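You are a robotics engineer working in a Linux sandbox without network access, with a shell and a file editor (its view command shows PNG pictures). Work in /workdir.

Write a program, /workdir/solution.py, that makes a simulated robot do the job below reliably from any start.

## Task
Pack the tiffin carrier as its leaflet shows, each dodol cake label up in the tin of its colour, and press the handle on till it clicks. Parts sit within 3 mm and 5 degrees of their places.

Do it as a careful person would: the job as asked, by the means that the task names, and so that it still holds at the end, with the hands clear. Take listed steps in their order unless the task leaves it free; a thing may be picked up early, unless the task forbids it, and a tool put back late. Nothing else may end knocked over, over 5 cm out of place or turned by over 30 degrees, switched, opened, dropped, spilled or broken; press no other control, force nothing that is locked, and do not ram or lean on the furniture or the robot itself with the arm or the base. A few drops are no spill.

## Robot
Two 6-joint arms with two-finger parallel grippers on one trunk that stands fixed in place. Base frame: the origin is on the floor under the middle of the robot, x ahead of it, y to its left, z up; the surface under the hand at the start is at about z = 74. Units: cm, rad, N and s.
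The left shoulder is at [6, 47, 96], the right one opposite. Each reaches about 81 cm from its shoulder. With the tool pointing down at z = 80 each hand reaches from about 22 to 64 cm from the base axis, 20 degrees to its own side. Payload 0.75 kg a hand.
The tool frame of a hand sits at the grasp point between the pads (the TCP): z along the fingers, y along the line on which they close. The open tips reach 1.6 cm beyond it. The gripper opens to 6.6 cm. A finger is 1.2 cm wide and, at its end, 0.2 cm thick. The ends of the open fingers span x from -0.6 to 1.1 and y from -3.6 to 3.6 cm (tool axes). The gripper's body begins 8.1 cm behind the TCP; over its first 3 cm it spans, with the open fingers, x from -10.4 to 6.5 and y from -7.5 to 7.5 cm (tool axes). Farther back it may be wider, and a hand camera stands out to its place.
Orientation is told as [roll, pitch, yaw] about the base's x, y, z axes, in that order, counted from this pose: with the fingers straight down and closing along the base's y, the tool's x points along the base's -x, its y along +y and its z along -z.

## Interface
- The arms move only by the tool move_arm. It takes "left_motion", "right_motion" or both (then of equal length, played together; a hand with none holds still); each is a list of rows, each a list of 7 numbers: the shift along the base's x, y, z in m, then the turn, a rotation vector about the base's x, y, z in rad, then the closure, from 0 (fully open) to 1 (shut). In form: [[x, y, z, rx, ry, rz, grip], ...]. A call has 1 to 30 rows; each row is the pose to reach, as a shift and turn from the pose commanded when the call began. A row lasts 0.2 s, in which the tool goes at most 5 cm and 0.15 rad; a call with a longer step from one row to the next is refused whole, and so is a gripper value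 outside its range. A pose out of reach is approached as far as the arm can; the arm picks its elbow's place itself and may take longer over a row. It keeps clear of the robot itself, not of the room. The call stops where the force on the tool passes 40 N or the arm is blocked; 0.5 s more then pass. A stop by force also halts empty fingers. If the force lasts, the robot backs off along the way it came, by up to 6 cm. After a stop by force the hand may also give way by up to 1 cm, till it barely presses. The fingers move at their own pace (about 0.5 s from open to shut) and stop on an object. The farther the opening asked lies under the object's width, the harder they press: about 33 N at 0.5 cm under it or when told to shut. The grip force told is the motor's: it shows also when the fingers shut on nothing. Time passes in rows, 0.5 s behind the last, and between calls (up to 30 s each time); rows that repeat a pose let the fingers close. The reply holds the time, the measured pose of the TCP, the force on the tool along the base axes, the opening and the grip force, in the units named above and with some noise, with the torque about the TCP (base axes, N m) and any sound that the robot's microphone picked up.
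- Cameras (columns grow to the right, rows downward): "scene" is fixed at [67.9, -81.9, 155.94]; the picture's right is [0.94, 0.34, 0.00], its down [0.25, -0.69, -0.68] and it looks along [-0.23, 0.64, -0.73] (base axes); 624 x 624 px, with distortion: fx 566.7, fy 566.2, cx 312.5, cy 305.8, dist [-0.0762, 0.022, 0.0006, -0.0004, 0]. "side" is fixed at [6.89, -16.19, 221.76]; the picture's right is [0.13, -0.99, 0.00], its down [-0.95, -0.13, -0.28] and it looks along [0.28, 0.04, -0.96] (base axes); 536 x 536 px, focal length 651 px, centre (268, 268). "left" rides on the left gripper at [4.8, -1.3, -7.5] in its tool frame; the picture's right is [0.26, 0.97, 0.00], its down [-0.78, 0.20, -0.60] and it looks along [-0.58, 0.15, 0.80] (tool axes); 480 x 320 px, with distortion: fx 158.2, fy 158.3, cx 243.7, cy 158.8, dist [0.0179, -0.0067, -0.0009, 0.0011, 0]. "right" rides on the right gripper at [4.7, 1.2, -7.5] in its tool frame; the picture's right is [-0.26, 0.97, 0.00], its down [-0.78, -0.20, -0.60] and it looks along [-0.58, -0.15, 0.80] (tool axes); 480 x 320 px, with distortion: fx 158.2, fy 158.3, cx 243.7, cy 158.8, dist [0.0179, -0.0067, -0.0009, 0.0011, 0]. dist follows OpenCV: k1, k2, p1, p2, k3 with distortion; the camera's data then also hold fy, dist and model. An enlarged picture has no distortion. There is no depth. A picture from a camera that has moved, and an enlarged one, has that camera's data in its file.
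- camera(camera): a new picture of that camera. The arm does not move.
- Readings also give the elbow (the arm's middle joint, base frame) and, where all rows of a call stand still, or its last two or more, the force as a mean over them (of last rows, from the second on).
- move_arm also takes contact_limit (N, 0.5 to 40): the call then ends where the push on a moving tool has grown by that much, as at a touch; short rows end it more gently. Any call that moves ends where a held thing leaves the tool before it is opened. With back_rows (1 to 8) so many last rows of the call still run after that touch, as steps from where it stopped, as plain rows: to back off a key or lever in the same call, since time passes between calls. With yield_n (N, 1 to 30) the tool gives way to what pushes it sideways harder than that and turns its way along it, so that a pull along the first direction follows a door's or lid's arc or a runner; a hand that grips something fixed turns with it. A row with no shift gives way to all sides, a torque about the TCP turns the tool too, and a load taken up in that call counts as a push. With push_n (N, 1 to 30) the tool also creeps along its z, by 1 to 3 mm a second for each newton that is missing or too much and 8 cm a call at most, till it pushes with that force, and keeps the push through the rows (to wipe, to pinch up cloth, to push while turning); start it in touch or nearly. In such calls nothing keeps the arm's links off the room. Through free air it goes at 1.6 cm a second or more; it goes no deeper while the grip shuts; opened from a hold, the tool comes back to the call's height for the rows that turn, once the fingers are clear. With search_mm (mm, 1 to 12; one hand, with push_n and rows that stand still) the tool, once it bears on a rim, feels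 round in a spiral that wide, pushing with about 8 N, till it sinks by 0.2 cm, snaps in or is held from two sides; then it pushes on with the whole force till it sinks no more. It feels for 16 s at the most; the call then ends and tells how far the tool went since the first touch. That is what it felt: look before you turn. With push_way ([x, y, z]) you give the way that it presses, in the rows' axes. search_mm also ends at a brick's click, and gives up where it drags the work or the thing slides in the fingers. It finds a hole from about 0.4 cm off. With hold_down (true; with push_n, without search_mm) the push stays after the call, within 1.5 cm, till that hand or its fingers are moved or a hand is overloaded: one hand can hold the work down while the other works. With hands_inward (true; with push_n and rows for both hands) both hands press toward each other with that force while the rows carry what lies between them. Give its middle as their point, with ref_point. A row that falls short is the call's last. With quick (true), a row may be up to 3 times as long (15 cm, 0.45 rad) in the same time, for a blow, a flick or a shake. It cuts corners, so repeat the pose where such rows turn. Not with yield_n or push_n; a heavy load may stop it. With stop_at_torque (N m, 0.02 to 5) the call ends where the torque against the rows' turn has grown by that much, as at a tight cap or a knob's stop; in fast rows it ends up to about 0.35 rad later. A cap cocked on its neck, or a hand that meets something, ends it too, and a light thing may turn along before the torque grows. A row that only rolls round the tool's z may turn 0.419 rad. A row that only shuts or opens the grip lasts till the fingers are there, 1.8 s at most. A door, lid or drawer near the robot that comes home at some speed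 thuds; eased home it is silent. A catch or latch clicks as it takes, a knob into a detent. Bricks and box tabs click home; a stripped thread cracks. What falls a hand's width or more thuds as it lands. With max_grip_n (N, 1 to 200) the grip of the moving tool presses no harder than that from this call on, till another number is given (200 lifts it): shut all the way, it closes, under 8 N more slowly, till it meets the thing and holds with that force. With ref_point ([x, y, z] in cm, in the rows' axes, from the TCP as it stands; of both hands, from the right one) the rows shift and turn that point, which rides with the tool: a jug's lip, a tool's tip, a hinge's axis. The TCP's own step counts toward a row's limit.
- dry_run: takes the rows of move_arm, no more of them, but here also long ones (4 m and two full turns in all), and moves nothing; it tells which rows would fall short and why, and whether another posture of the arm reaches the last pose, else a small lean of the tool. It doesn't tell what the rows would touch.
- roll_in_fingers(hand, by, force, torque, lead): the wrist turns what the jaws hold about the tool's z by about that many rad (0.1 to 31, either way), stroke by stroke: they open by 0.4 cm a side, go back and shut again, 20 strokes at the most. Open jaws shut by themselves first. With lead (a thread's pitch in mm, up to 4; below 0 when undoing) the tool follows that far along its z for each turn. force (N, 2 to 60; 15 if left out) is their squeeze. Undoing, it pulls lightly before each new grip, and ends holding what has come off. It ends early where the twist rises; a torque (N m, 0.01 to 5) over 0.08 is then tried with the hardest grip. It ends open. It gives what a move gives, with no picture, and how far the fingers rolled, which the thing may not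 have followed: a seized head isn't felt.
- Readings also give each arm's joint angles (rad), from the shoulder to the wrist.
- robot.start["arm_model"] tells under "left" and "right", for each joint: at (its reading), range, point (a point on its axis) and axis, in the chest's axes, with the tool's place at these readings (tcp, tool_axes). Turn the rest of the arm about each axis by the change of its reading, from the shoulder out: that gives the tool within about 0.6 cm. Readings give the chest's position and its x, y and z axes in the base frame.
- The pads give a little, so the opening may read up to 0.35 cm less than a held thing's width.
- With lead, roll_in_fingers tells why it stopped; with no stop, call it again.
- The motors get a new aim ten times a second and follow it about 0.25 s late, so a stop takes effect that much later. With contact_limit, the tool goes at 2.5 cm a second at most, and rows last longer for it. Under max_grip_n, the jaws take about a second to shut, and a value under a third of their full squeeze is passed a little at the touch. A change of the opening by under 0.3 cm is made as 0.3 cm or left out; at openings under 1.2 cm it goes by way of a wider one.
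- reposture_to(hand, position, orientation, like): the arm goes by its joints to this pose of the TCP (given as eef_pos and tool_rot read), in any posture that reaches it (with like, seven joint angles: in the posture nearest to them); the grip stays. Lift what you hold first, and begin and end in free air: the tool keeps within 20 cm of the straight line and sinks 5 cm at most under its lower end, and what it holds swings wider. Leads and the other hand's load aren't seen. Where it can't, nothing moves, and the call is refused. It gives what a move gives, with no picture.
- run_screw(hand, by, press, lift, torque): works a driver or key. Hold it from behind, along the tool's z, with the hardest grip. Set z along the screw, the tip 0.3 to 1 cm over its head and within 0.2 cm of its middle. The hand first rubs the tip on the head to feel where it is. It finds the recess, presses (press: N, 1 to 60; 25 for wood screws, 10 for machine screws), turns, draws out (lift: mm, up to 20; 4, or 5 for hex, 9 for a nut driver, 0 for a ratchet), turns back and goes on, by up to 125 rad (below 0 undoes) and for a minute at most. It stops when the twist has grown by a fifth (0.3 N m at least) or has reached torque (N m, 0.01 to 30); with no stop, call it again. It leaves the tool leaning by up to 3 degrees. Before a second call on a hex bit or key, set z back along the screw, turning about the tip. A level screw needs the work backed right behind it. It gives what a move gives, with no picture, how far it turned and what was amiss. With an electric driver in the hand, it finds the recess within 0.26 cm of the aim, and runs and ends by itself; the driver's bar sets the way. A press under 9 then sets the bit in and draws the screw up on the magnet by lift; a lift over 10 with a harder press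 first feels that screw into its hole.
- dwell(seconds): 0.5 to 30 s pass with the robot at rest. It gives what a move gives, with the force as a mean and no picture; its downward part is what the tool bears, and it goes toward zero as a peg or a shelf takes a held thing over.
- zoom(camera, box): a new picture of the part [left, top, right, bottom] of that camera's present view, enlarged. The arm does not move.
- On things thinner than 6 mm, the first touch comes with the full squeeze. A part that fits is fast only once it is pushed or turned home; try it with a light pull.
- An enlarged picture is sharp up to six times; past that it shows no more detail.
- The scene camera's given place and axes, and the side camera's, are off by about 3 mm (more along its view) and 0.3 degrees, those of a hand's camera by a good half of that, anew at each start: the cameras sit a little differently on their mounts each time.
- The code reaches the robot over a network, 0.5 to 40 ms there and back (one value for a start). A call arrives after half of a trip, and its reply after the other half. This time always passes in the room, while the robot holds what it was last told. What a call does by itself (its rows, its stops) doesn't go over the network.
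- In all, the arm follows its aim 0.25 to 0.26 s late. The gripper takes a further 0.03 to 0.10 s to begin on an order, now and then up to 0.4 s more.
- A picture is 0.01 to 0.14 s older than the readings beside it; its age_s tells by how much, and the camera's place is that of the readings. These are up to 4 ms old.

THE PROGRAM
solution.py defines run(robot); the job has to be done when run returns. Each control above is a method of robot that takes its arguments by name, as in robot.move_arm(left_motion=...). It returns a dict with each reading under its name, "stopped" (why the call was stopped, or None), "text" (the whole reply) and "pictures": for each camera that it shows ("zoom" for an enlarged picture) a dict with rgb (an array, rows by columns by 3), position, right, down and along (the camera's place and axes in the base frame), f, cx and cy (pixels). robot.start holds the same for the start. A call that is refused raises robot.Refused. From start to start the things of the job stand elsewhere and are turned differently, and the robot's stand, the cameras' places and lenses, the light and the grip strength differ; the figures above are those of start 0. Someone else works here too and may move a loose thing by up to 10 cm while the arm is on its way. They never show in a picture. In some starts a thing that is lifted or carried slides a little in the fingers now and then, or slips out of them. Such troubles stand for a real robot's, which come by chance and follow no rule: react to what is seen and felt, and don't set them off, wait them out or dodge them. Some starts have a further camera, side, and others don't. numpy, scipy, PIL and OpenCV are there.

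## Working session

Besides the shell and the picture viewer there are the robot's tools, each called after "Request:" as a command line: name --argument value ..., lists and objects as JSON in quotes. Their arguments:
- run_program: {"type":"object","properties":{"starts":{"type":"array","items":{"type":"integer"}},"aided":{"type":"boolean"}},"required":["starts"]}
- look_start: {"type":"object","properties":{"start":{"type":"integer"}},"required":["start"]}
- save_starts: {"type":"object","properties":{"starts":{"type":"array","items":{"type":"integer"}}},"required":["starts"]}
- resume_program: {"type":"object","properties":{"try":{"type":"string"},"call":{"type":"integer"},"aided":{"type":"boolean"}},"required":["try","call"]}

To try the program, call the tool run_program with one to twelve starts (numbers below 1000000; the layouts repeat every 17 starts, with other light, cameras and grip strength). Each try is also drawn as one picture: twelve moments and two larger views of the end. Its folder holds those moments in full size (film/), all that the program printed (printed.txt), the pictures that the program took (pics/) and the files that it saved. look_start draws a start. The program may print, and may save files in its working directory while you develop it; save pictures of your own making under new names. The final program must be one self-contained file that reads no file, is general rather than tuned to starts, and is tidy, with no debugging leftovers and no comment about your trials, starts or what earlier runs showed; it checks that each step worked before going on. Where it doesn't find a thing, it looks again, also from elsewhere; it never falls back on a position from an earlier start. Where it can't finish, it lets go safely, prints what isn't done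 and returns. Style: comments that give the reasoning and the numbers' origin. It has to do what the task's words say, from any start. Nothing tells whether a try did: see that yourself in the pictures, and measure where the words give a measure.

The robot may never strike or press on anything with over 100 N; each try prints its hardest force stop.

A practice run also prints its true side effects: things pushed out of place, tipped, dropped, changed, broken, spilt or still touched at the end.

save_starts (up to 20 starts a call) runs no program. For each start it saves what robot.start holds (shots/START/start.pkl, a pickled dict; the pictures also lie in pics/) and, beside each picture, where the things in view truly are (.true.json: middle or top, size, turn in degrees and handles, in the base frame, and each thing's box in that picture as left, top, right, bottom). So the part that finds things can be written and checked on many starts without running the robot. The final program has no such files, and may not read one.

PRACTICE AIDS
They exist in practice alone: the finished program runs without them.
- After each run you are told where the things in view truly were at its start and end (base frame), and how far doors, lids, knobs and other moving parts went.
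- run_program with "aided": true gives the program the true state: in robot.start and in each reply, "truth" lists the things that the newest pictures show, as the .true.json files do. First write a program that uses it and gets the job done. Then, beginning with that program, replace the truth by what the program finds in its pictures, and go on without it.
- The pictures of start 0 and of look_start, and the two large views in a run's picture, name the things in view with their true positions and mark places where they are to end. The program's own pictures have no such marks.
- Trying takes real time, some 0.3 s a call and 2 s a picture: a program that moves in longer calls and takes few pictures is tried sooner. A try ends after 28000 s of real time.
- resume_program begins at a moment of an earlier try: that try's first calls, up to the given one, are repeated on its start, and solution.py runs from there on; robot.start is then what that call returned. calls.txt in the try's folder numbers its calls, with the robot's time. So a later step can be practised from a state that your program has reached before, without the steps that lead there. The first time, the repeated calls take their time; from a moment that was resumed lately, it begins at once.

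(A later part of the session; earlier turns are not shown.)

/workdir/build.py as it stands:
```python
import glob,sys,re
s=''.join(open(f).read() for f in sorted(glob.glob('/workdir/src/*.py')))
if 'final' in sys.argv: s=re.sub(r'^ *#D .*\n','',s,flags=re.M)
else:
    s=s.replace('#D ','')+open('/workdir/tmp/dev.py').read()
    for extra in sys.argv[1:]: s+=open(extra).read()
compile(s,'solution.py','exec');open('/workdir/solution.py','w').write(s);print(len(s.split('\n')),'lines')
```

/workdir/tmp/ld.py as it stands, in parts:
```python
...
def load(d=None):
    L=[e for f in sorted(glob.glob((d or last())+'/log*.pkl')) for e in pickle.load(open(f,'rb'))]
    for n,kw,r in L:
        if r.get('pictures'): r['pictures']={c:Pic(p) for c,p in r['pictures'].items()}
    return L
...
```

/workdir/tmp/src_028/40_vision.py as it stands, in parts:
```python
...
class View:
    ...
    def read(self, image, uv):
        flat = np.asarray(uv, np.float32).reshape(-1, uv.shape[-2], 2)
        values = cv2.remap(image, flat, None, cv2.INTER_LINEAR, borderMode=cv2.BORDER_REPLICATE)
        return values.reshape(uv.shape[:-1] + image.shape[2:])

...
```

```bash
cd /workdir; cat src/85_pack.py
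```

```text
# ----------------------------------------------------------------------------
# Packing the carrier
# ----------------------------------------------------------------------------

STILL = doubts(0.03, 0.03, 0.001, 0.001)  # of a camera that has not moved since its last picture
# The pushes tried on the handle, up to just under the 40 N at which a call is stopped.
PUSHES = (12, 16, 20, 25, 30, 36)
# Turns and shifts by which the handle is tried beside where it is seen to belong. They are as far
# apart as a socket takes a strap's tip in: from 2.5 mm off along the handle and 4 mm across it.
POKES = [np.zeros(6)] + [size * sign * step for size in (1, 1.7)
                         for step in np.diag([0.25, 0.35, 0, 0, 0, 4 * DEG])[[5, 0, 1]] for sign in (1, -1)]


def standing(T):
    """The carrier's pose with any tipping taken out: a push on its straps rocks it on its foot."""
    return upright(moved(T, -TIN_HEIGHT * Z) + TIN_HEIGHT * Z, yaw_of(T))


def gates(part):
    """The heights over its seat at which a part is looked at, and how far off it may be there."""
    tips, top = STRAP_TOP - SEATS[part.name], entry_height(part)
    if part.kind == "cake":  # the fingers clear the tin's wall by 2 mm; nothing but the arm centres a cake
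        rim = -FLOOR + 1
        above = np.linspace(top, rim, 1 + math.ceil((top - rim) / 6))[:-1]
        return [(h, 0.3) for h in above] + [(rim, 0.16), (1.2, 0.2), (0.1, 0.09)]
    if part.kind == "lid":  # its skirt has 1.6 mm of play in the rim
        return [(top, 0.3), (2.2, 0.16), (SKIRT + 0.3, 0.1)]
    if part.kind == "handle":
        return [(top, 0.25), (tips + 0.4, 0.11)]
    # The wall clears the straps by 6 mm, and a lug's funnel takes in a tip that is 2.5 mm off.
    tips -= LUG_BOTTOM
    threaded = np.linspace(tips - 1.4, 1.0, 1 + math.ceil((tips - 2.4) / 3.5))
    return [(top, 0.25), (tips + 1.6, 0.2), (tips + 0.4, 0.12)] + [(h, 0.3) for h in threaded]


def threaded(part, height):
    """Whether, at this height over its seat, a tin's lugs are on the straps."""
    return part.kind == "tin" and SEATS[part.name] + height + LUG_BOTTOM < STRAP_TOP


def misfit(part, goal):
    """How far part lies beside goal and over it, and by what angle it is tilted. A cake is judged by its foot."""
    keys = np.outer([0] if part.round else [-STRAP, STRAP], X) - Z * CAKE_HEIGHT * (part.kind == "cake")
    off, tilt = moved(part.T, keys) - moved(goal, keys), tilt_of(inverse(goal) @ part.T)
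    dip = CAKE_RADIUS * math.sin(tilt) * (part.kind == "cake")
    return norm(off[:, :2], axis=1).max(), off[:, 2].mean() - dip, tilt


def offness(part, goal):
    """One measure of a held part's misfit, in cm; its height and tilt matter less than its place."""
    beside, over, tilt = misfit(part, goal)
    return max(beside, abs(over) / 2.5, 3 * tilt * (part.kind != "cake"))


def seated(part, goal, tries):
    """The task allows 3 mm and 5 degrees. The pictures tell a cake's place in its tin to 0.5 mm, and the tin
    has 1 mm of play; each try that has failed makes do with more. Other parts centre themselves if they lie flat,
    and lugs are either on the straps or 1.6 cm beside them."""
    beside, over, tilt = misfit(part, goal)
    if part.kind == "cake":
        return beside < 0.16 + 0.02 * tries and over < 0.4
    return beside < (0.35 if part.round else 0.8) and abs(over) < 0.35 and tilt < 3.5 * DEG


class Packer(Mover):
    def __init__(self, robot):
        super().__init__(robot)
        self.site = None
        self.entered = False  # the part that is due may be in the carrier
        self.faults = []  # what had to be left amiss
        self.yaw = 0.0  # the carrier's, when the hands came over it
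        self.disputes = 0  # how many looks in a row the hands' cameras have disagreed
        self.tilts = []  # by which the right tool was seen to be off its reading, upright over the carrier

    @property
    def due(self):
        return list(SEATS)[len(self.packed)]

    @property
    def locked(self):
        return self.due == "handle" and self.entered and self.right.clicks > 0

    def place(self, seat, height=0):
        """Height over seat, which is told in the carrier's axes."""
        return shifted(standing(self.carrier.T) @ seat, Z * height)

    def observer_pose(self, part, tool):
        """Where the left hand's camera sees both straps side by side, from 20 to 30 cm off,
        and much of part while the right tool takes it to the pose tool."""
        left, right, axis = self.left, self.right, self.carrier.T[:3, 3]
        way, hold = way_in(part, tool), inverse(right.tool if right.load else tool) @ part.T
        held = moved(hold, part.shape.cloud[::3])
        towards = bearing(left.shoulder - axis)
        towards += wrap(yaw_of(self.carrier.T) + math.pi / 2 - towards, math.pi)
        sight, poses, costs = unit([-0.33, 0.1, 0.94]), [], []  # it looks past the fingers that way
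        for distance, height, aside in itertools.product((23, 26, 29, 33, 38), (107, 103),
                                                         (0, -15, 15, -30, 30, -50, 50)):
            eye = axis * [1, 1, 0] + distance * heading(towards + aside * DEG) + height * Z
            hidden = np.mean([right.shape.hides(held, moved(inverse(T), eye), 0.3) for T in way[1:]])
            look = unit(axis + 11 * Z - eye)
            for roll in np.arange(0, 360, 20) * DEG:
                R = turn(look * roll) @ swing(sight, look)
                poses.append(pose(R, eye - R @ left.mount[:3, 3]))
                costs.append(0.06 * distance - 0.02 * height + abs(aside) / 100 + 1.5 * hidden)
        points = np.vstack([self.obstacles(left)] + [moved(T, right.shape.hedge) for T in way[:2]])
        for k, in by_cost(left.effort(np.array(poses)) + costs, len(poses)):
            if left.reaches(poses[k]) and self.room(left, poses[k], points) > 2.9:
                return poses[k]
        raise Trouble("the left hand's camera cannot get a view of the carrier")

    def guesses(self, far, near, part, steady):
        """Poses of the right tool and the part, pieced together from what each view shows by itself;
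        and the part's score in the far view alone."""
        reach = 1.0 if steady else 2.0
        hold = inverse(near.T) @ find(near, part, reach)[1]
        score, aside = find(far, part, reach)
        aside = aside[:3, 3]
        # The tool placed by the part as the left hand sees it, or by the carrier as the right one does.
        by_part = shifted(near.T, aside - (near.T @ hold)[:3, 3])
        tool = self.carrier.T @ inverse(find(near, self.carrier, reach, 0.025 if steady else 0.04)[1]) @ near.T
        found = [(T, T @ hold) for T in (by_part, tool)]
        # Or by both: the part slid along the right hand's line of sight, and all swung about the top rim's
        # middle, which hardly changes that hand's picture, till the part is on the left hand's line of sight.
        hub = moved(self.carrier.T, Z * PITCH * sum(name.endswith("tin") for name in self.packed))
        lines = (tool @ near.mount)[:3, 3], (tool @ hold)[:3, 3], far.camera[:3, 3], aside
        for here, there in ((lines[1], aside), (crossing(*lines), crossing(*lines[2:], *lines[:2]))):
            R = swing(here - hub, there - hub)
            about = pose(R, hub - R @ hub)
            found.append((about @ tool, about @ pose((tool @ hold)[:3, :3], here)))
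        return found, score

    def turns(self, far, near, part):
        """The turns of the carrier, and of the right tool with the held part, that best suit straps and lugs.

        Neither turn moves a round edge, so the fit may rest at a wrong one. The right turns gain some
        30 edge samples and chance up to 8, so that is what it takes to turn one against the other.
        """
        steps, apart = np.arange(-18, 19), np.arange(-36, 37)
        carrier, held = (turn_merits(far, body, steps * DEG) - (steps / 4) ** 2 for body in (self.carrier, part))
        between = turn_merits(near, self.carrier, apart * DEG) - 8 * (apart != 0)
        merits = carrier[:, None] + held + between[36 + steps[:, None] - steps]
        return steps[list(divmod(merits.argmax(), len(steps)))] * DEG

    def watch(self, part, first=False):
        """Fit the carrier, the part and both tools to a picture from each hand, and give these views."""
        left, right, carrier, reach = self.left, self.right, self.carrier, 3.5 if first else 1.0
        if part.kind == "handle":  # so little shows of the straps by now that the carrier's turn would drift
            carrier.T = spun(carrier.T, wrap(self.yaw - yaw_of(carrier.T)))
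        both = np.vstack([carrier.points, part.points])
        far = self.screened(self.hand_view(left, both, reach, TOOL_DOUBT if first else STILL), both)
        top = both[norm(both - part.T[:3, 3], axis=1) < 9]
        steady = right.load and not first
        near = self.screened(self.hand_view(right, top, 1.5, TOOL_DOUBT / (2 if steady else 1)), top)
        far.screens.append((right.shape, near, 0.2))
        # Long straps tell the right tool's tilt well, but a full carrier hardly does. In one posture
        # the reading's error stays the same within half a degree, so the earlier pictures vouch for it.
        if part.round and len(self.tilts) > 3:
            near.prior = nudged(right.read, np.r_[right.error[:3], np.median(self.tilts, 0), right.error[5]])
            near.doubt = np.r_[near.doubt[:3], 0.5 * DEG, 0.5 * DEG, near.doubt[5]]
        seen = find(far, carrier, reach, 0.04)[1]
        carrier.prior, carrier.doubt = standing(carrier.T), doubts(0.3, 0.05, 0.5 * DEG, 2 * DEG)
        part.prior, part.doubt = part.T, part.doubts(0.6, 4 * DEG)
        if part.kind == "cake":  # it hangs within about 2 degrees of level, which is closer than its edges tell
            part.prior, part.doubt = upright(part.T[:3, 3], yaw_of(part.T)), part.doubts(0.6, 1.5 * DEG)
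        free = far, near, carrier, part

        def take(poses):
            for item, T in zip(free, poses):
                item.T = T

        def fitted(poses):
            take(poses)
            adjust([far, near], [carrier, part], 0.25)
            return [match(view, body) for view in (far, near) for body in (carrier, part)], [k.T for k in free]

        # Edges are only caught from 2 mm off, so fresh starts are tried beside what was expected.
        starts = [[item.T for item in free]]
        if first:
            far.T = carrier.T @ inverse(seen) @ far.T
        else:
            carrier.T = seen
        guesses, alone = self.guesses(far, near, part, steady)
        starts += [[far.T, tool, carrier.T, T] for tool, T in guesses]
        fits = [fitted(poses) for poses in starts]
        scores, poses = max(fits, key=lambda fit: sum(fit[0]) + 0.02 * (fit is fits[0]))
        take(poses)
        if right.load and not part.round:
            own, held = self.turns(far, near, part)
            if own != held:
                about = pose(np.eye(3), part.T[:3, 3])
                about = about @ pose(turn(Z * held)) @ inverse(about)
                near.prior, part.prior = about @ near.prior, about @ part.prior
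                turned = fitted([far.T, about @ near.T, spun(carrier.T, own), about @ part.T])
                #D dbg(f"   turns {own/DEG:.0f} {held/DEG:.0f} {sum(turned[0])-sum(scores):.2f}")
                scores, poses = max((scores, poses), turned, key=lambda fit: sum(fit[0]))
        #D dbg_watch(free, poses, scores, fits)
        # Both are known to be there, so less will do: straps are faint, and a cake between them looks small.
        for k, body, allowance in ((0, carrier, 0.05), (1, part, 0.08 * (part is right.load and part.kind == "cake"))):
            if max(scores[k::2]) < SEEN - allowance:
                take(starts[0])
                raise Trouble(f"the hands' cameras lost sight of the {body.name}")
        # Fitting both views costs the far one up to 0.1 of its score; a fit that has let go of it seldom finds back.
        self.disputes = self.disputes + 1 if steady and scores[1] < alone - 0.18 else 0
        if self.disputes > 1:
            take(starts[0])
            raise Trouble(f"the hands' cameras disagree about the {part.name}")
        take(poses)
        left.learn(far.T)
        right.learn(near.T)
        right.hold = inverse(near.T) @ part.T
        if part.round:
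            self.tilts.append(right.error[3:5])
        return far, near

    def come_over(self, part, tool, height):
        """Bring the right tool to height over its pose at part's seat, and the left one to where it can watch."""
        self.travel(self.right, shifted(tool, Z * height))
        self.entered, self.yaw = True, yaw_of(self.carrier.T)
        self.travel(self.left, self.observer_pose(part, tool))
        return self.watch(part, first=True)

    def withdraw(self):
        """Take the right tool, with what it may hold, straight out from between the straps."""
        arm = self.right
        low = np.vstack([moved(arm.tool, arm.shape.hull.vertices), *([arm.load.points] if arm.load else [])])
        rise = self.carrier.T[2, 3] + STRAP_TOP + 2 - low[:, 2].min()
        if arm.tool[2, 2] > -0.7 and not arm.load:  # a level tool is drawn back instead
            arm.go(backed(arm.tool, 5), 1.5)
        elif rise > 0.5:
            arm.go(shifted(arm.tool, rise * Z), 1.5)

    def back_off(self, arm):
        """After trouble: open fingers that carry nothing, and get clear of the table or the carrier."""
        if not arm.load:
            if arm.closure == 1:  # inside a tin there is room for little more than a cake's width
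                arm.grip(arm.opening + 0.5 if arm.opening > 5 else min(arm.opening + 2.5, 4.5))
            if arm.closure or arm.tool[2, 3] < TABLE + 10:
                arm.go(backed(arm.tool, 3), 1.5)
        if arm is self.right and self.entered:
            self.withdraw()

    def put_back(self, arm):
        if arm.load:
            self.entered = False
            self.park(arm.other)
            self.put(arm, *self.taken)

    def check_grasp(self, grasp):
        """A part that has shifted much in the fingers leaves them no room in the carrier. Each failure
        so far widens the limits by a third, lest a part that always hangs askew is never tried."""
        part, hold = self.right.load, self.right.hold
        slid = slide(grasp, hold)
        swung = tilt_of(grasp.held @ hold) if part.round else norm(rotvec((grasp.held @ hold)[:3, :3]))
        most = (0.7, 9 * DEG) if part.kind == "cake" else (1.3, 15 * DEG)
        slack = 1 + sum(name == part.name for name, _, _ in self.failures) / 3
        #D if slid > most[0] * .6 or swung > most[1] * .6: dbg(f"  grasp slid {slid:.2f} swung {swung/DEG:.0f}")
        if slid > most[0] * slack or swung > most[1] * slack:
            raise Trouble(f"the {part.name} has shifted in the fingers")

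    def steer(self, part, grasp, goal, tolerance):
        """Correct by the readings till the held part is well within tolerance of goal."""
        arm = self.right
        for k in range(8):
            tool, over = self.tool_for(arm, grasp, goal), misfit(part, goal)[1]
            if k and abs(over) < 0.15:  # if it rests on something, each correction would press it harder
                tool[2, 3] = arm.tool[2, 3]
            arm.go(tool, 1.0)
            if offness(part, goal) < 0.7 * tolerance:
                break

    def line_up(self, part, grasp, seat, k):
        """Lower the held part toward seat, correcting by sight at each gate from the k-th on."""
        arm, stops, tries = self.right, gates(part), 0
        for _ in range(len(stops) + 20):
            height, tolerance = stops[k]
            if threaded(part, height):  # against the straps, corrections would only wind the arm up
                arm.go(self.tool_for(arm, grasp, self.place(seat, height)), 1.0)
            else:
                self.steer(part, grasp, self.place(seat, height), tolerance)
            self.watch(part)
            beside, over, tilt = misfit(part, self.place(seat, height))
            #D dbg(f"  gate {k} h={height:.1f} {beside:.2f} {over:.2f} t{tilt/DEG:.1f} c{tilt_of(self.carrier.T)/DEG:.1f}")
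            if part.kind != "cake":
                self.check_grasp(grasp)
            if threaded(part, height) and (over > 0.7 or tilt > 7 * DEG):  # caught on a strap
                k, tries = k - 1, 0
            elif threaded(part, height) and beside > 0.7:  # the lugs have passed beside the straps
                self.withdraw()
                k, tries = 0, 0
            elif offness(part, self.place(seat, height)) < tolerance * (1 + tries / 4):
                k, tries = k + 1, 0
            else:
                tries += 1
            if k == len(stops):
                return
        raise Trouble(f"the {part.name} does not line up with the carrier")

    def perch(self, handle, grasp, seat, k):
        """Lower the handle's sockets 1.2 cm over the straps' tips. If it is held up by half of that, one has missed."""
        arm = self.right
        for poke in POKES:
            aim = seat @ nudged(np.eye(4), poke)
            self.line_up(handle, grasp, aim, k)
            tool = self.tool_for(arm, grasp, self.place(aim))
            arm.go(tool, 0.4)
            #D dbg(f"  poke {arm.tool[2,3]-tool[2,3]:.2f} {true_misfit(handle)}")
            if arm.tool[2, 3] - tool[2, 3] < 0.6:
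                return
            k = 1
            arm.go(shifted(arm.tool, gates(handle)[k][0] * Z), 0.5)
        raise Trouble("the handle's sockets do not find the straps")

    def lower(self, part, grasp, seat, k=0):
        """Bring the held part to seat, beginning at the k-th gate; let go and look."""
        arm = self.right
        if part.kind == "handle":
            self.perch(part, grasp, seat, k)
        else:
            self.line_up(part, grasp, seat, k)
        if part.kind in ("tin", "lid"):  # a further move would put a cake 1 mm off again; it is let go where it is
            arm.go(self.tool_for(arm, grasp, self.place(seat, -0.2)), 0.4)
        #D dbg(f"  down {np.round(misfit(part,self.place(seat)),2)} {true_misfit(part)}")
        arm.load, part.T = None, self.place(seat)
        arm.grip(arm.opening + 0.55 if part.kind == "cake" else part.sizes.opening)
        arm.go(backed(arm.tool, 2), 0.7)
        self.withdraw()
        self.watch(part)
        #D dbg(f"  released {np.round(misfit(part,self.place(seat)),2)} {true_misfit(part)}")

    def reseat(self, part, grasp, seat, aim):
        """Take a part that lies badly in the carrier once more, and lower it anew to aim."""
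        arm = self.right
        if part.round:  # its turn is unknown, and the tool's must be the one that passes the straps
            part.T = spun(part.T, spin_between(part.T, self.place(seat)))
        arm.grip(2 * CAKE_RADIUS + 0.7 if part.kind == "cake" else part.sizes.opening)
        arm.settle(backed(self.place(seat) @ grasp.held, 4.5), 0.2)
        self.watch(part)
        #D dbg(f"NOTE reseat {np.round(misfit(part,self.place(seat)),2)} {true_misfit(part)}")
        beside, over, _ = misfit(part, self.place(seat))
        # Round a cake that lies farther off there is no room for the fingers.
        if not seated(part, self.place(seat), -1) and (part.kind != "cake" or beside < 0.7):
            self.shut_on(arm, part, grasp)
            arm.load, arm.hold = part, inverse(grasp.held)
            clear = over + (-0.2 if part.kind == "cake" else 0.3)
            above = [k for k, (height, _) in enumerate(gates(part)) if height > clear]
            arm.go(shifted(arm.tool, 0.5 * Z), 0.5)
            self.watch(part)
            self.lower(part, grasp, aim, max(above, default=0))
        self.withdraw()

    def press(self, handle, seat):
        """Take the perched handle from above and push, harder each time, till it clicks."""
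        arm, handle.level = self.right, True
        handle.T = self.place(seat, misfit(handle, self.place(seat))[1])
        options = [grasp_at(GRIP_HEIGHT * Z, tool_axes(roll), GRIP_WIDTH, 0) for roll in (0, 180)]
        self.grasp(arm, handle, min(options, key=lambda option: arm.effort(handle.T @ option.held)))
        for force in PUSHES:
            if not arm.clicks:
                arm.follow([arm.tool], 10, push_n=force)
                #D dbg(f"  press {force} {arm.clicks} z={arm.read[2,3]:.2f} o={arm.opening} {true_misfit(handle)}")
        arm.follow([arm.tool], 10, push_n=2)  # opened under load, the tool would jump down
        arm.grip(handle.sizes.opening)
        arm.go(backed(arm.tool, 7), 1.5)
        if not arm.clicks:
            raise Trouble("the handle has not clicked")
        handle.T = self.place(seat)

    def finish(self, part, grasp, seat):
        """See to it that a part which lies in the carrier is on its seat."""
        aim = seat
        for tries in range(5 if part.kind == "cake" else 3):
            if seated(part, self.place(seat), tries):
                break
            if part.kind == "cake" and tries:  # it has missed twice, so part of the miss is likely to come again
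                aim = shifted(aim, (seat - inverse(standing(self.carrier.T)) @ part.T)[:3, 3] * [0.5, 0.5, 0])
            self.reseat(part, grasp, seat, aim)
        if part.kind == "handle":
            self.press(part, seat)
        beside, over, tilt = misfit(part, self.place(seat))
        #D dbg(f"DONE {part.name} {np.round([beside,over,tilt/DEG],2)} {true_misfit(part)}")
        # The task's limits, and what the pictures are unsure of.
        if beside > (0.4 if part.round else 0.8) or abs(over) > 0.4 or tilt > 6 * DEG:
            self.faults.append(f"the {part.name} lies {10 * beside:.0f} mm beside and {10 * over:.0f} mm over"
                               f" its place, tilted by {tilt / DEG:.0f} degrees")
        self.tick_off()

    def tick_off(self):
        print(f"Packed the {self.due}.")
        del self.parts[self.due]
        self.packed, self.entered = (*self.packed, self.due), False
        self.carrier.shape = carrier_shape(self.packed)

    def pack(self, part, grasp, seat):
        arm, seat = self.right, inverse(standing(self.carrier.T)) @ seat
        arm.clicks = 0
        self.pick(arm, part, grasp)
        self.check_grasp(grasp)
        self.come_over(part, self.tool_for(arm, grasp, self.place(seat)), entry_height(part))
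        self.check_grasp(grasp)
        self.lower(part, grasp, seat)
        self.finish(part, grasp, seat)

    def look_inside(self):
        """The part that is due was let go, or slipped, over the carrier: if it is in there, go on from that."""
        part, planner = Part(self.due, np.eye(4)), Planner(self)
        grasp = min(grasps(part.kind, True), key=lambda grasp: planner.seat(part, grasp)[0])
        cost, part.T = planner.seat(part, grasp)
        seat, views = inverse(standing(self.carrier.T)) @ part.T, ()
        self.parts[part.name] = part
        if np.isfinite(cost):
            tool = backed(part.T @ grasp.held, 7 * (part.kind == "handle"))
            with contextlib.suppress(Trouble):
                views = self.come_over(part, tool, entry_height(part))
        if not any(part.kind == "handle" or part.name in name_costs(view, part) for view in views):
            self.entered, part.lost = False, True
            raise Trouble(f"the {part.name} does not show in the carrier")
        self.finish(part, grasp, seat)

    def choose_move(self):
        if self.site is None and not self.packed:
            self.site = Planner(self).choose_site()
        planner = Planner(self, self.site)
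        move = planner.next_move() or planner.make_room()
        if not move:
            self.site = None
            raise Trouble(f"neither hand has a way to move the {self.due if planner.sited else 'base'}")
        return move

    def step(self, troubled):
        """Look at the table and do one move; after trouble, clear that up first."""
        if troubled:
            for arm in (self.right, self.left):
                self.back_off(arm)
                self.put_back(arm)
            if self.entered:
                return self.tick_off() if self.locked else self.look_inside()
        self.park()
        self.survey()
        if self.missing:
            self.look_round()
        if "base" in self.missing:
            raise Trouble("no camera shows the base")
        if self.due in self.missing:
            self.entered = bool(self.packed) or Planner(self, self.site).sited
            raise Trouble(f"no camera shows the {self.due} on the table")
        # A picture of the one part tells its tilt far better than the survey, and the grasp follows from that.
        part = self.parts[self.choose_move().name]
        self.track(part, (self.fixed_view(camera, part.points, 2.5) for camera in self.cameras))
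        move = self.choose_move()
        part = self.parts[move.name]
        #D dbg(f"MOVE {move.name} {move.arm.hand} final={move.final} lean={math.acos(-(part.T@move.grasp.approach)[2,2])/DEG:.0f} level={part.level} {part.T[:3,3].round(1)} -> {move.goal[:3,3].round(1)} {vs(part)}")
        attempt = part.name, move.arm, part.T @ move.grasp.approach
        try:
            if move.final:
                self.pack(part, move.grasp, move.goal)
            else:
                self.pick(move.arm, part, move.grasp)
                self.put(move.arm, move.grasp, move.goal)
        except Trouble:
            self.failures.append(attempt)
            raise

    def leave(self, troubled):
        """Put down whatever is still held, and take the hands away."""
        for arm in (self.right, self.left) if troubled else ():
            with contextlib.suppress(Trouble):
                self.back_off(arm)
                self.put_back(arm)
            if arm.load:  # with no way back, it is lowered where it is till it touches something
                with contextlib.suppress(Trouble):
                    arm.go(shifted(arm.tool, Z * (TABLE - arm.load.points[:, 2].min())), 1.0, contact_limit=6)
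                arm.load = None
                with contextlib.suppress(Trouble):
                    self.back_off(arm)
        try:
            self.park()
        except Trouble as trouble:
            self.faults.append(f"the hands are not parked, as {trouble}")


def run(robot):
    packer, troubled, idle = Packer(robot), False, 0
    # Bringing the base to its site may take several moves and setbacks; twenty without a part packed lead nowhere.
    while len(packer.packed) < len(SEATS) and idle < 20:
        before = packer.packed
        try:
            packer.step(troubled)
            troubled = False
        except Trouble as trouble:
            #D dbg(f"TROUBLE {trouble}"); idle += 3
            print(f"Setback: {trouble}.")
            troubled = True
        idle = idle + 1 if packer.packed == before else 0
    packer.leave(troubled)
    for fault in packer.faults + [f"the {name} is not packed" for name in SEATS if name not in packer.packed]:
        print(f"Not done: {fault}.")
```

```bash
cd /workdir; sed -n 1,60p tmp/w.py; cat > tmp/lg.py <<'E'
import sys,pickle,glob,numpy as np
np.set_printoptions(precision=2,suppress=True,linewidth=200)
run=sys.argv[1]
L=[]
for f in sorted(glob.glob(f'runs/{run}*/log*.pkl')): 
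    x=pickle.load(open(f,'rb'))
    L+= x if isinstance(x,list) else [x]
print(len(L),type(L[0]), [type(k) for k in L[1]] if isinstance(L[1],(tuple,list)) else L[1].keys())
E
python tmp/lg.py 028_start20014; grep -n "log" build.py tmp/dev*.py 2>/dev/null | head
```

```text
# w.py RUN call... : draws the watch fits
exec(open('/workdir/tmp/lib.py').read())
import os;L=load('/workdir/runs/'+sys.argv[1]);ims=[];k=-1;Zs=[];packed=();names=[]
for n,kw,r in L:
    if n!='tag': k+=1
    if n=='zoom': Zs.append(r['pictures']['zoom'])
    if n=='tag' and 'packed' in kw: packed=kw['packed']
    if n=='tag' and kw['name']=='watch' and str(k) in sys.argv[2:]:
        c=Part('base',kw['carrier']);c.shape=carrier_shape(packed);p=Part(kw['pname'],kw['part'])
        for pic,C in((Zs[-2],kw['far']),(Zs[-1],kw['near'])):
            v=View(pic);v.T=C;v=v.behind([c,p]);ims.append(draw(v,[c,p],2));names.append(k)
ims=ims[1::2] if os.environ.get("NEAR") else ims;names=names[1::2] if os.environ.get("NEAR") else names
show(ims,min(4,len(ims)),(330,400) if len(ims)>2 else (650,650),names=names)
932 <class 'tuple'> [<class 'str'>, <class 'dict'>, <class 'dict'>]
tmp/dev.py:8:        s._r = robot; s.start = robot.start; s.Refused = robot.Refused; s.log = [('start', {}, robot.start)]; s.sounds = []; s.n = 0
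tmp/dev.py:11:            r = getattr(s._r, n)(**kw); s.log.append((n, kw, dict(r, pictures={c: dict(p, rgb=cv2.imencode('.png', p['rgb'])[1].tobytes()) for c, p in r.get('pictures', {}).items()}))); s.n += 1
tmp/dev.py:19:    def tag(s, name, **kw): s.log.append(('tag', dict(name=name, **kw), {}))
tmp/dev.py:21:        for k in range(0, len(s.log), 250): pickle.dump(s.log[k:k + 250], open('log%02d.pkl' % (k // 250), 'wb'))
```

```bash
cd /workdir; cat > tmp/lg.py <<'E'
# lg.py RUN from to : readings of the calls
exec(open('/workdir/tmp/lib.py').read())
np.set_printoptions(precision=2,suppress=True,linewidth=200)
L=load('/workdir/runs/'+sys.argv[1]);k=-1
for n,kw,r in L:
    if n!='tag': k+=1
    if n=='move_arm' and int(sys.argv[2])<=k<=int(sys.argv[3]):
        h='left' if 'left_motion' in kw else 'right'
        rows=np.array(kw[h+'_motion'])
        print(k,h,len(rows),'last',rows[-1]*[100,100,100,1,1,1,1],{a:b for a,b in kw.items() if 'motion' not in a})
        print('    pos',r[h+'_eef_pos'],r[h+'_tool_rot'],'F',r[h+'_wrist_force'],'q',r[h+'_joint angles'],'o',r[h+'_opening'],r['stopped'])
        if len(sys.argv)>4: print(rows*[100,100,100,1,1,1,1]); print(r['text'][:1500])
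E
python tmp/lg.py 028_start20014 22 34; python tmp/lg.py 028_start20014 29 29 v; python tmp/lg.py 028_start97003 428 431;python tmp/lg.py 028_start97003 430 430 v;  python tmp/lg.py 028_start97003 583 583 v
```

```text
22 right 5 last [ 0.56  1.09 -2.85 -0.01 -0.    0.01  0.  ] {}
    pos [57.43, -5.99, 75.89] [0.047, -0.66, 1.016] F [-10.6, -5.4, 3.5] q [0.583, 1.025, 0.0, 1.063, 0.616, 0.545, -0.902] o 6.6 None
23 right 3 last [0. 0. 0. 0. 0. 0. 1.] {'max_grip_n': 4.5}
    pos [57.4, -5.94, 75.84] [0.047, -0.66, 1.018] F [-8.3, -5.4, 3.3] q [0.583, 1.026, 0.0, 1.061, 0.618, 0.545, -0.902] o 5.44 None
24 right 6 last [ 0.08  0.05  4.6   0.01 -0.01 -0.    1.  ] {}
    pos [57.34, -5.99, 78.65] [0.05, -0.651, 1.014] F [11.3, 7.0, -7.7] q [0.583, 0.97, 0.0, 1.068, 0.564, 0.593, -0.84] o 5.44 None
26 right 23 last [-25.69 -26.    -0.35   0.03   0.01   0.51   1.  ] {}
    pos [31.85, -31.51, 81.1] [0.052, -0.712, 1.529] F [1.2, -0.7, 1.7] q [0.093, 0.269, 0.0, 2.433, 1.154, 0.796, -2.445] o 5.44 None
28 right 5 last [ 0.37 -0.14 -3.56 -0.04 -0.03  0.01  1.  ] {}
    pos [31.88, -31.61, 77.46] [0.021, -0.672, 1.565] F [-4.1, -1.2, 2.0] q [0.112, 0.387, 0.0, 2.429, 1.258, 0.71, -2.608] o 5.44 None
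29 right 5 last [ 0.15 -0.21 -1.41 -0.   -0.   -0.01  1.  ] {}
    pos [32.04, -31.63, 77.1] [0.033, -0.695, 1.536] F [-2.4, 0.2, 2.9] q [0.098, 0.414, 0.0, 2.426, 1.299, 0.724, -2.639] o 5.44 stopped in row 5 (right hand): the force on the tool passed its limit at 48 N (the readings are from after the stop); the commanded pose is now the measured one
30 right 24 last [24.89 25.94  1.68 -0.04  0.01 -0.51  1.  ] {}
    pos [56.94, -6.05, 78.29] [0.018, -0.626, 1.037] F [-0.6, -1.6, 1.9] q [0.595, 0.965, 0.0, 1.082, 0.506, 0.583, -0.801] o 5.44 None
32 right 3 last [ 0.76  0.33 -0.89  0.05 -0.01 -0.01  1.  ] {}
    pos [57.34, -5.51, 77.06] [0.05, -0.663, 1.01] F [-9.4, -6.6, 3.5] q [0.59, 1.007, 0.0, 1.058, 0.599, 0.557, -0.869] o 5.44 None
33 right 3 last [ 0.06 -0.18  1.05  0.   -0.01 -0.    1.  ] {}
    pos [57.41, -5.62, 77.02] [0.051, -0.663, 1.009] F [9.6, 5.1, -5.8] q [0.588, 1.007, 0.0, 1.059, 0.597, 0.557, -0.867] o 5.44 None
34 right 5 last [-0.48 -0.38 -2.92 -0.02  0.02  0.    1.  ] {}
    pos [57.11, -5.93, 75.68] [0.049, -0.663, 1.016] F [2.1, 0.8, 2.3] q [0.585, 1.021, 0.0, 1.08, 0.639, 0.531, -0.923] o 5.44 None
29 right 5 last [ 0.15 -0.21 -1.41 -0.   -0.   -0.01  1.  ] {}
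    pos [32.04, -31.63, 77.1] [0.033, -0.695, 1.536] F [-2.4, 0.2, 2.9] q [0.098, 0.414, 0.0, 2.426, 1.299, 0.724, -2.639] o 5.44 stopped in row 5 (right hand): the force on the tool passed its limit at 48 N (the readings are from after the stop); the commanded pose is now the measured one
[[ 0.12 -0.1  -0.46 -0.   -0.   -0.01  1.  ]
 [ 0.14 -0.16 -0.93 -0.   -0.   -0.01  1.  ]
 [ 0.15 -0.21 -1.41 -0.   -0.   -0.01  1.  ]
 [ 0.15 -0.21 -1.41 -0.   -0.   -0.01  1.  ]
 [ 0.15 -0.21 -1.41 -0.   -0.   -0.01  1.  ]]
time: 69.8
left_eef_pos: [10.83, 20.49, 104.39]
left_tool_rot: [-0.007, -0.011, -0.901]
left_wrist_force: [1.1, 0.1, 0.7]
left_mean force: [0.52, -0.98, 0.92]
left_moment: [-0.02, 0.0, -0.04]
left_opening: 6.6
left_finger_force: 0.1
left_joint angles: [1.389, -0.302, 0.0, 1.941, 0.002, 1.491, 0.487]
left_elbow: [5.4, 50.19, 126.4]
right_eef_pos: [32.04, -31.63, 77.1]
right_tool_rot: [0.033, -0.695, 1.536]
right_wrist_force: [-2.4, 0.2, 2.9]
right_mean force: [-13.3, -10.51, 38.93]
right_moment: [-0.15, -0.17, -0.14]
right_opening: 5.44
right_finger_force: 3.6
right_joint angles: [0.098, 0.414, 0.0, 2.426, 1.299, 0.724, -2.639]
right_elbow: [23.41, -45.3, 121.1]
right joints allow a turn about the tool's z of: [5.585, -0.349]
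chest position: [0.0, 0.02, 95.98]
chest axes: [[1.0, 0.0001, 0.0001], [-0.0001, 1.0, -0.0001], [-0.0001, 0.0001, 1.0]]
stops so far: 1, the hardest at 48 N
stopped in row 5 (right hand): the force on the tool passed its limit at 48 N (the readings are from after the stop); the commanded pose is now the measured one
430 left 27 last [-26.72  43.39   7.64   0.8    1.02   0.54   0.  ] {}
    pos [11.61, 20.22, 105.59] [-0.037, -0.003, 1.885] F [1.0, -7.8, 3.1] q [1.389, -0.278, 0.0, 1.88, -0.035, 1.548, -3.009] o 6.58 None
431 right 5 last [-0.03  0.04  3.    0.    0.    0.    0.08] {}
    pos [49.98, -34.5, 101.16] [0.011, 0.052, 0.069] F [-0.6, 0.1, -4.9] q [0.269, 0.382, 0.0, 1.206, 0.021, 1.604, 0.197] o 6.0 None
430 left 27 last [-26.72  43.39   7.64   0.8    1.02   0.54   0.  ] {}
    pos [11.61, 20.22, 105.59] [-0.037, -0.003, 1.885] F [1.0, -7.8, 3.1] q [1.389, -0.278, 0.0, 1.88, -0.035, 1.548, -3.009] o 6.58 None
[[ -0.17   0.47   3.49  -0.02   0.02   0.01   0.  ]
 [ -0.31   0.69   6.31  -0.1    0.11   0.04   0.  ]
 [ -0.49   1.     8.6   -0.16   0.2    0.07   0.  ]
 [ -2.25   2.71   8.06  -0.05   0.14   0.06   0.  ]
 [ -3.85   4.44   8.04   0.02   0.13   0.07   0.  ]
 [ -5.43   6.18   7.99   0.07   0.15   0.08   0.  ]
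 [ -6.95   7.96   7.97   0.11   0.19   0.1    0.  ]
 [ -8.42   9.76   7.95   0.14   0.24   0.13   0.  ]
 [ -9.85  11.58   7.93   0.17   0.29   0.15   0.  ]
 [-11.24  13.42   7.91   0.2    0.35   0.18   0.  ]
 [-12.59  15.29   7.89   0.23   0.4    0.2    0.  ]
 [-13.9   17.18   7.87   0.26   0.45   0.23   0.  ]
 [-15.16  19.09   7.85   0.3    0.51   0.25   0.  ]
 [-16.38  21.02   7.83   0.33   0.56   0.28   0.  ]
 [-17.55  22.97   7.81   0.37   0.61   0.3    0.  ]
 [-18.68  24.93   7.79   0.4    0.65   0.33   0.  ]
 [-19.76  26.92   7.77   0.44   0.7    0.35   0.  ]
 [-20.8   28.92   7.76   0.48   0.75   0.38   0.  ]
 [-21.8   30.94   7.74   0.53   0.79   0.4    0.  ]
 [-22.72  32.99   7.72   0.57   0.83   0.42   0.  ]
 [-23.54  35.06   7.71   0.61   0.87   0.45   0.  ]
 [-24.41  37.12   7.69   0.66   0.91   0.47   0.  ]
 [-25.22  39.2    7.67   0.71   0.95   0.49   0.  ]
 [-25.99  41.29   7.66   0.76   0.99   0.52   0.  ]
 [-26.72  43.39   7.64   0.8    1.02   0.54   0.  ]
 [-26.72  43.39   7.64   0.8    1.02   0.54   0.  ]
 [-26.72  43.39   7.64   0.8    1.02   0.54   0.  ]]
time: 707.9
left_eef_pos: [11.61, 20.22, 105.59]
left_tool_rot: [-0.037, -0.003, 1.885]
left_wrist_force: [1.0, -7.8, 3.1]
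left_mean force: [0.79, -7.04, 2.63]
left_moment: [-0.19, -0.06, 0.01]
left_opening: 6.58
left_finger_force: 0.0
left_joint angles: [1.389, -0.278, 0.0, 1.88, -0.035, 1.548, -3.009]
left_elbow: [5.57, 49.4, 126.51]
right_eef_pos: [49.93, -34.46, 98.41]
right_tool_rot: [0.011, 0.047, 0.068]
right_wrist_force: [6.0, 2.1, -1.2]
right_mean force: [6.29, 1.75, -1.25]
right_moment: [0.05, 0.09, 0.0]
right_opening: 6.0
right_finger_force: 0.1
right_joint angles: [0.269, 0.384, 0.0, 1.295, 0.021, 1.508, 0.197]
right_elbow: [22.09, -42.61, 121.59]
left joints allow a turn about the tool's z of: [0.0, -5.934]
chest position: [0.01, -0.01, 96.0]
chest axes: [[1.0, 0.0, 0.0], [0.0, 1.0, 0.0], [0.0, 0.0, 1.0]]
583 left 27 last [-26.69  43.32   7.64   0.8    1.02   0.55   0.  ] {}
    pos [11.71, 20.17, 105.53] [-0.05, -0.009, 1.888] F [0.5, -5.7, 1.1] q [1.398, -0.271, 0.0, 1.874, -0.049, 1.552, -2.997] o 6.55 None
[[ -0.11   0.35   4.02  -0.03   0.     0.01   0.  ]
 [ -0.27   0.62   6.31  -0.1    0.11   0.04   0.  ]
 [ -0.43   0.9    8.6   -0.16   0.2    0.07   0.  ]
 [ -2.21   2.61   8.06  -0.05   0.14   0.06   0.  ]
 [ -3.81   4.33   8.04   0.02   0.13   0.07   0.  ]
 [ -5.38   6.08   8.     0.07   0.15   0.08   0.  ]
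 [ -6.9    7.86   7.97   0.11   0.19   0.1    0.  ]
 [ -8.38   9.66   7.95   0.14   0.24   0.13   0.  ]
 [ -9.81  11.48   7.93   0.17   0.29   0.15   0.  ]
 [-11.21  13.33   7.91   0.2    0.34   0.18   0.  ]
 [-12.55  15.2    7.89   0.23   0.4    0.2    0.  ]
 [-13.86  17.09   7.87   0.26   0.45   0.23   0.  ]
 [-15.12  19.     7.85   0.3    0.5    0.25   0.  ]
 [-16.34  20.93   7.83   0.33   0.55   0.28   0.  ]
 [-17.52  22.88   7.81   0.37   0.6    0.31   0.  ]
 [-18.65  24.85   7.79   0.4    0.65   0.33   0.  ]
 [-19.73  26.84   7.77   0.44   0.7    0.35   0.  ]
 [-20.77  28.84   7.76   0.48   0.74   0.38   0.  ]
 [-21.77  30.86   7.74   0.53   0.79   0.4    0.  ]
 [-22.69  32.91   7.72   0.57   0.83   0.43   0.  ]
 [-23.51  34.98   7.71   0.61   0.87   0.45   0.  ]
 [-24.38  37.05   7.69   0.66   0.91   0.47   0.  ]
 [-25.2   39.13   7.68   0.71   0.95   0.5    0.  ]
 [-25.97  41.22   7.66   0.76   0.99   0.52   0.  ]
 [-26.69  43.32   7.64   0.8    1.02   0.55   0.  ]
 [-26.69  43.32   7.64   0.8    1.02   0.55   0.  ]
 [-26.69  43.32   7.64   0.8    1.02   0.55   0.  ]]
time: 964.5
left_eef_pos: [11.71, 20.17, 105.53]
left_tool_rot: [-0.05, -0.009, 1.888]
left_wrist_force: [0.5, -5.7, 1.1]
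left_mean force: [0.78, -6.26, 2.26]
left_moment: [-0.19, -0.08, -0.04]
left_opening: 6.55
left_finger_force: 0.0
left_joint angles: [1.398, -0.271, 0.0, 1.874, -0.049, 1.552, -2.997]
left_elbow: [5.59, 49.19, 126.51]
right_eef_pos: [49.81, -34.21, 98.47]
right_tool_rot: [0.028, 0.039, 0.297]
right_wrist_force: [1.2, 0.5, -3.1]
right_mean force: [2.43, 0.54, -3.3]
right_moment: [0.09, -0.1, -0.01]
right_opening: 6.04
right_finger_force: 0.1
right_joint angles: [0.272, 0.377, 0.0, 1.302, 0.028, 1.503, -0.028]
right_elbow: [22.02, -42.5, 121.69]
left joints allow a turn about the tool's z of: [0.0, -5.934]
chest position: [0.01, -0.01, 96.0]
chest axes: [[1.0, 0.0, 0.0], [0.0, 1.0, 0.0], [0.0, 0.0, 1.0]]
```

```bash
cd /workdir; python tmp/lg.py 028_start97003 380 460 | grep -A1 " left " | cut -c1-220; awk '$1>=380 && $1<=400' runs/028_start97003/dbg.txt | cut -c1-200; python - <<'E'
import pickle,glob
s=pickle.load(open(glob.glob('/workdir/shots/*/start.pkl')[0],'rb'))
print(s['arm_model']['left']['range'])
E
```

```text
392 left 22 last [ 13.34 -26.92  -5.43   0.49  -1.04  -1.93   0.  ] {}
    pos [24.31, -6.21, 99.86] [0.703, 0.644, -2.773] F [-2.4, 10.5, 0.6] q [1.456, 0.37, 0.0, 1.534, -0.977, 0.82, -1.014] o 6.58 None
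393 left 27 last [ 13.83 -16.29  -2.43   0.87  -1.29  -1.     0.  ] {}
    pos [38.15, -22.84, 96.98] [-1.225, 0.632, 0.815] F [-2.7, 9.3, 4.5] q [1.197, 0.998, 0.0, 0.733, -1.079, 0.253, -2.922] o 6.58 None
--
430 left 27 last [-26.72  43.39   7.64   0.8    1.02   0.54   0.  ] {}
    pos [11.61, 20.22, 105.59] [-0.037, -0.003, 1.885] F [1.0, -7.8, 3.1] q [1.389, -0.278, 0.0, 1.88, -0.035, 1.548, -3.009] o 6.58 None
--
438 left 18 last [ 21.    -6.01 -10.55  -0.22  -0.01   2.3    0.  ] {}
    pos [32.16, 14.84, 94.96] [0.115, 0.051, -2.087] F [-5.3, 6.0, -0.8] q [0.932, 0.183, 0.0, 1.716, -0.101, 1.161, -1.121] o 6.58 None
439 left 18 last [21.02  7.06 -7.95 -0.36 -0.05  1.86  0.  ] {}
    pos [53.05, 21.89, 86.69] [0.05, -0.241, -0.194] F [-7.9, 5.6, 0.3] q [0.538, 0.585, 0.0, 1.386, -0.155, 0.967, 0.424] o 6.58 None
440 left 3 last [0. 0. 0. 0. 0. 0. 0.] {'max_grip_n': 200}
    pos [53.07, 21.87, 86.7] [0.05, -0.241, -0.194] F [-6.8, 3.8, 1.9] q [0.538, 0.585, 0.0, 1.386, -0.155, 0.967, 0.424] o 6.58 None
441 left 3 last [-0.68 -0.18  1.65 -0.06  0.01 -0.07  0.  ] {}
    pos [52.51, 21.38, 87.39] [-0.009, -0.228, -0.248] F [11.6, -6.3, -0.6] q [0.524, 0.559, 0.0, 1.403, -0.065, 0.958, 0.305] o 6.58 None
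443 left 6 last [ 1.23  0.26 -5.74  0.01  0.01 -0.01  0.  ] {}
    pos [53.51, 21.73, 82.75] [-0.005, -0.234, -0.257] F [-8.1, 4.2, 1.3] q [0.508, 0.648, 0.0, 1.415, -0.07, 0.853, 0.29] o 6.58 None
445 left 3 last [0.   0.   0.   0.   0.   0.   0.58] {'max_grip_n': 200}
    pos [53.62, 21.76, 82.81] [-0.002, -0.239, -0.26] F [-6.4, 3.4, 1.9] q [0.508, 0.648, 0.0, 1.414, -0.075, 0.85, 0.291] o 2.79 None
446 left 4 last [ 0.45 -0.25 -2.03 -0.    0.01  0.01  0.58] {}
    pos [53.83, 21.57, 80.72] [-0.012, -0.225, -0.248] F [-8.0, 4.5, 1.6] q [0.504, 0.698, 0.0, 1.396, -0.061, 0.829, 0.291] o 2.79 None
447 left 3 last [ 0.25  0.07  0.05  0.01 -0.   -0.01  0.58] {}
    pos [54.31, 21.62, 80.72] [-0.003, -0.223, -0.251] F [-9.1, 5.7, 1.6] q [0.503, 0.71, 0.0, 1.37, -0.07, 0.845, 0.29] o 2.79 None
448 left 3 last [-0.25 -0.29  1.   -0.02 -0.02 -0.    0.58] {}
    pos [54.13, 21.63, 80.55] [-0.005, -0.225, -0.251] F [11.4, -7.9, -4.2] q [0.504, 0.707, 0.0, 1.384, -0.068, 0.834, 0.291] o 2.79 None
449 left 4 last [ 0.56 -0.1  -2.82  0.    0.01  0.    0.58] {}
    pos [54.58, 21.38, 78.98] [-0.009, -0.232, -0.251] F [-7.9, 3.8, 3.2] q [0.503, 0.747, 0.0, 1.367, -0.068, 0.801, 0.291] o 2.79 None
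450 left 3 last [0. 0. 0. 0. 0. 0. 1.] {'max_grip_n': 200}
    pos [54.61, 21.36, 78.95] [-0.014, -0.23, -0.253] F [-9.3, 4.1, 2.6] q [0.501, 0.749, 0.0, 1.365, -0.059, 0.801, 0.283] o 0.29 None
451 left 6 last [ 0.23 -0.12  4.76 -0.01 -0.02  0.    1.  ] {}
    pos [54.56, 21.37, 81.93] [-0.009, -0.22, -0.257] F [7.0, -3.7, -5.2] q [0.501, 0.702, 0.0, 1.34, -0.058, 0.885, 0.274] o 0.29 None
453 left 17 last [-21.85 -25.81  -1.93   0.03   0.    -0.31   1.  ] {}
    pos [48.94, 10.41, 85.26] [-0.003, -0.228, -0.375] F [0.3, -0.2, 0.1] q [0.733, 0.703, 0.0, 1.216, -0.091, 1.007, 0.398] o 0.0 stopped in row 6 (left hand): the held thing left the tool; the commanded pose is now the
454 left 3 last [0.   0.   0.   0.   0.   0.   0.62] {'max_grip_n': 200}
    pos [48.94, 10.41, 85.26] [-0.003, -0.228, -0.375] F [0.2, 0.7, -0.5] q [0.733, 0.703, 0.0, 1.216, -0.091, 1.007, 0.398] o 2.5 None
455 left 5 last [-0.6   0.12  4.17 -0.01 -0.01  0.    0.62] {}
    pos [48.53, 10.67, 88.39] [-0.006, -0.235, -0.372] F [8.0, -7.9, -3.6] q [0.735, 0.644, 0.0, 1.218, -0.089, 1.059, 0.398] o 2.5 None
456 left 20 last [-37.57   9.78  15.23   0.14   0.2   -0.53   0.62] {}
    pos [11.21, 20.01, 105.27] [-0.016, -0.005, -0.904] F [1.5, -5.4, 1.1] q [1.372, -0.284, 0.0, 1.895, 0.01, 1.518, 0.468] o 2.5 None
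457 left 3 last [0. 0. 0. 0. 0. 0. 0.] {'max_grip_n': 200}
    pos [11.18, 20.0, 105.26] [-0.017, -0.005, -0.904] F [0.1, -2.2, 1.4] q [1.372, -0.286, 0.0, 1.897, 0.012, 1.518, 0.468] o 6.55 None
382   sight red cake 0.75 d=(0.25 -0.25 -0.05|-0.8 -1.6 -0.0)
382      err=(-0.21 0.41 0.15|1.2 -1.1 -0.9) vs[-0.4 -0.0 -0.0 t0/0 y0]
384   sight red cake 0.76 d=(0.12 -0.10 0.10|0.6 1.2 0.0)
384      err=(-0.32 0.48 0.06|0.7 -2.1 -0.9) vs[-0.3 -0.1 -0.0 t0/0 y0]
387   at grasp d=(0.06 0.02 -0.03|0.4 0.0 -0.2)
388   opening 5.5 force 6.5
390   hold red cake 0.62 d=(-0.06 0.12 0.12|-0.6 -0.6 0.0) vs[-0.3 -0.1 -0.1 t1/1 y0]
390   travel right n=19 least=3.0 ends=3.0 top=104 to [ 49.5 -34.1  99.5]
391   travel left n=31 least=5.8 ends=5.8 top=106 to [ 38.2 -22.7  97.5]
395    watch [51 39 57 64] 2 dt=0.11 rel[0.08 -0.01 0.02 t1/0 y0]
395   grasp slid 0.44 swung 1
398    watch [54 38 45 65] 3 dt=0.06 rel[0.05 -0.01 -0.01 t1/0 y0]
398   gate 0 h=13.5 0.13 -0.07 t0.2 c0.1
[[-3.05433, 3.05433], [-1.81514, 1.22173], [0.0, 0.0], [0.03491, 3.10669], [-3.05433, 3.05433], [-1.8326, 2.19911], [-3.05433, 3.05433]]
```

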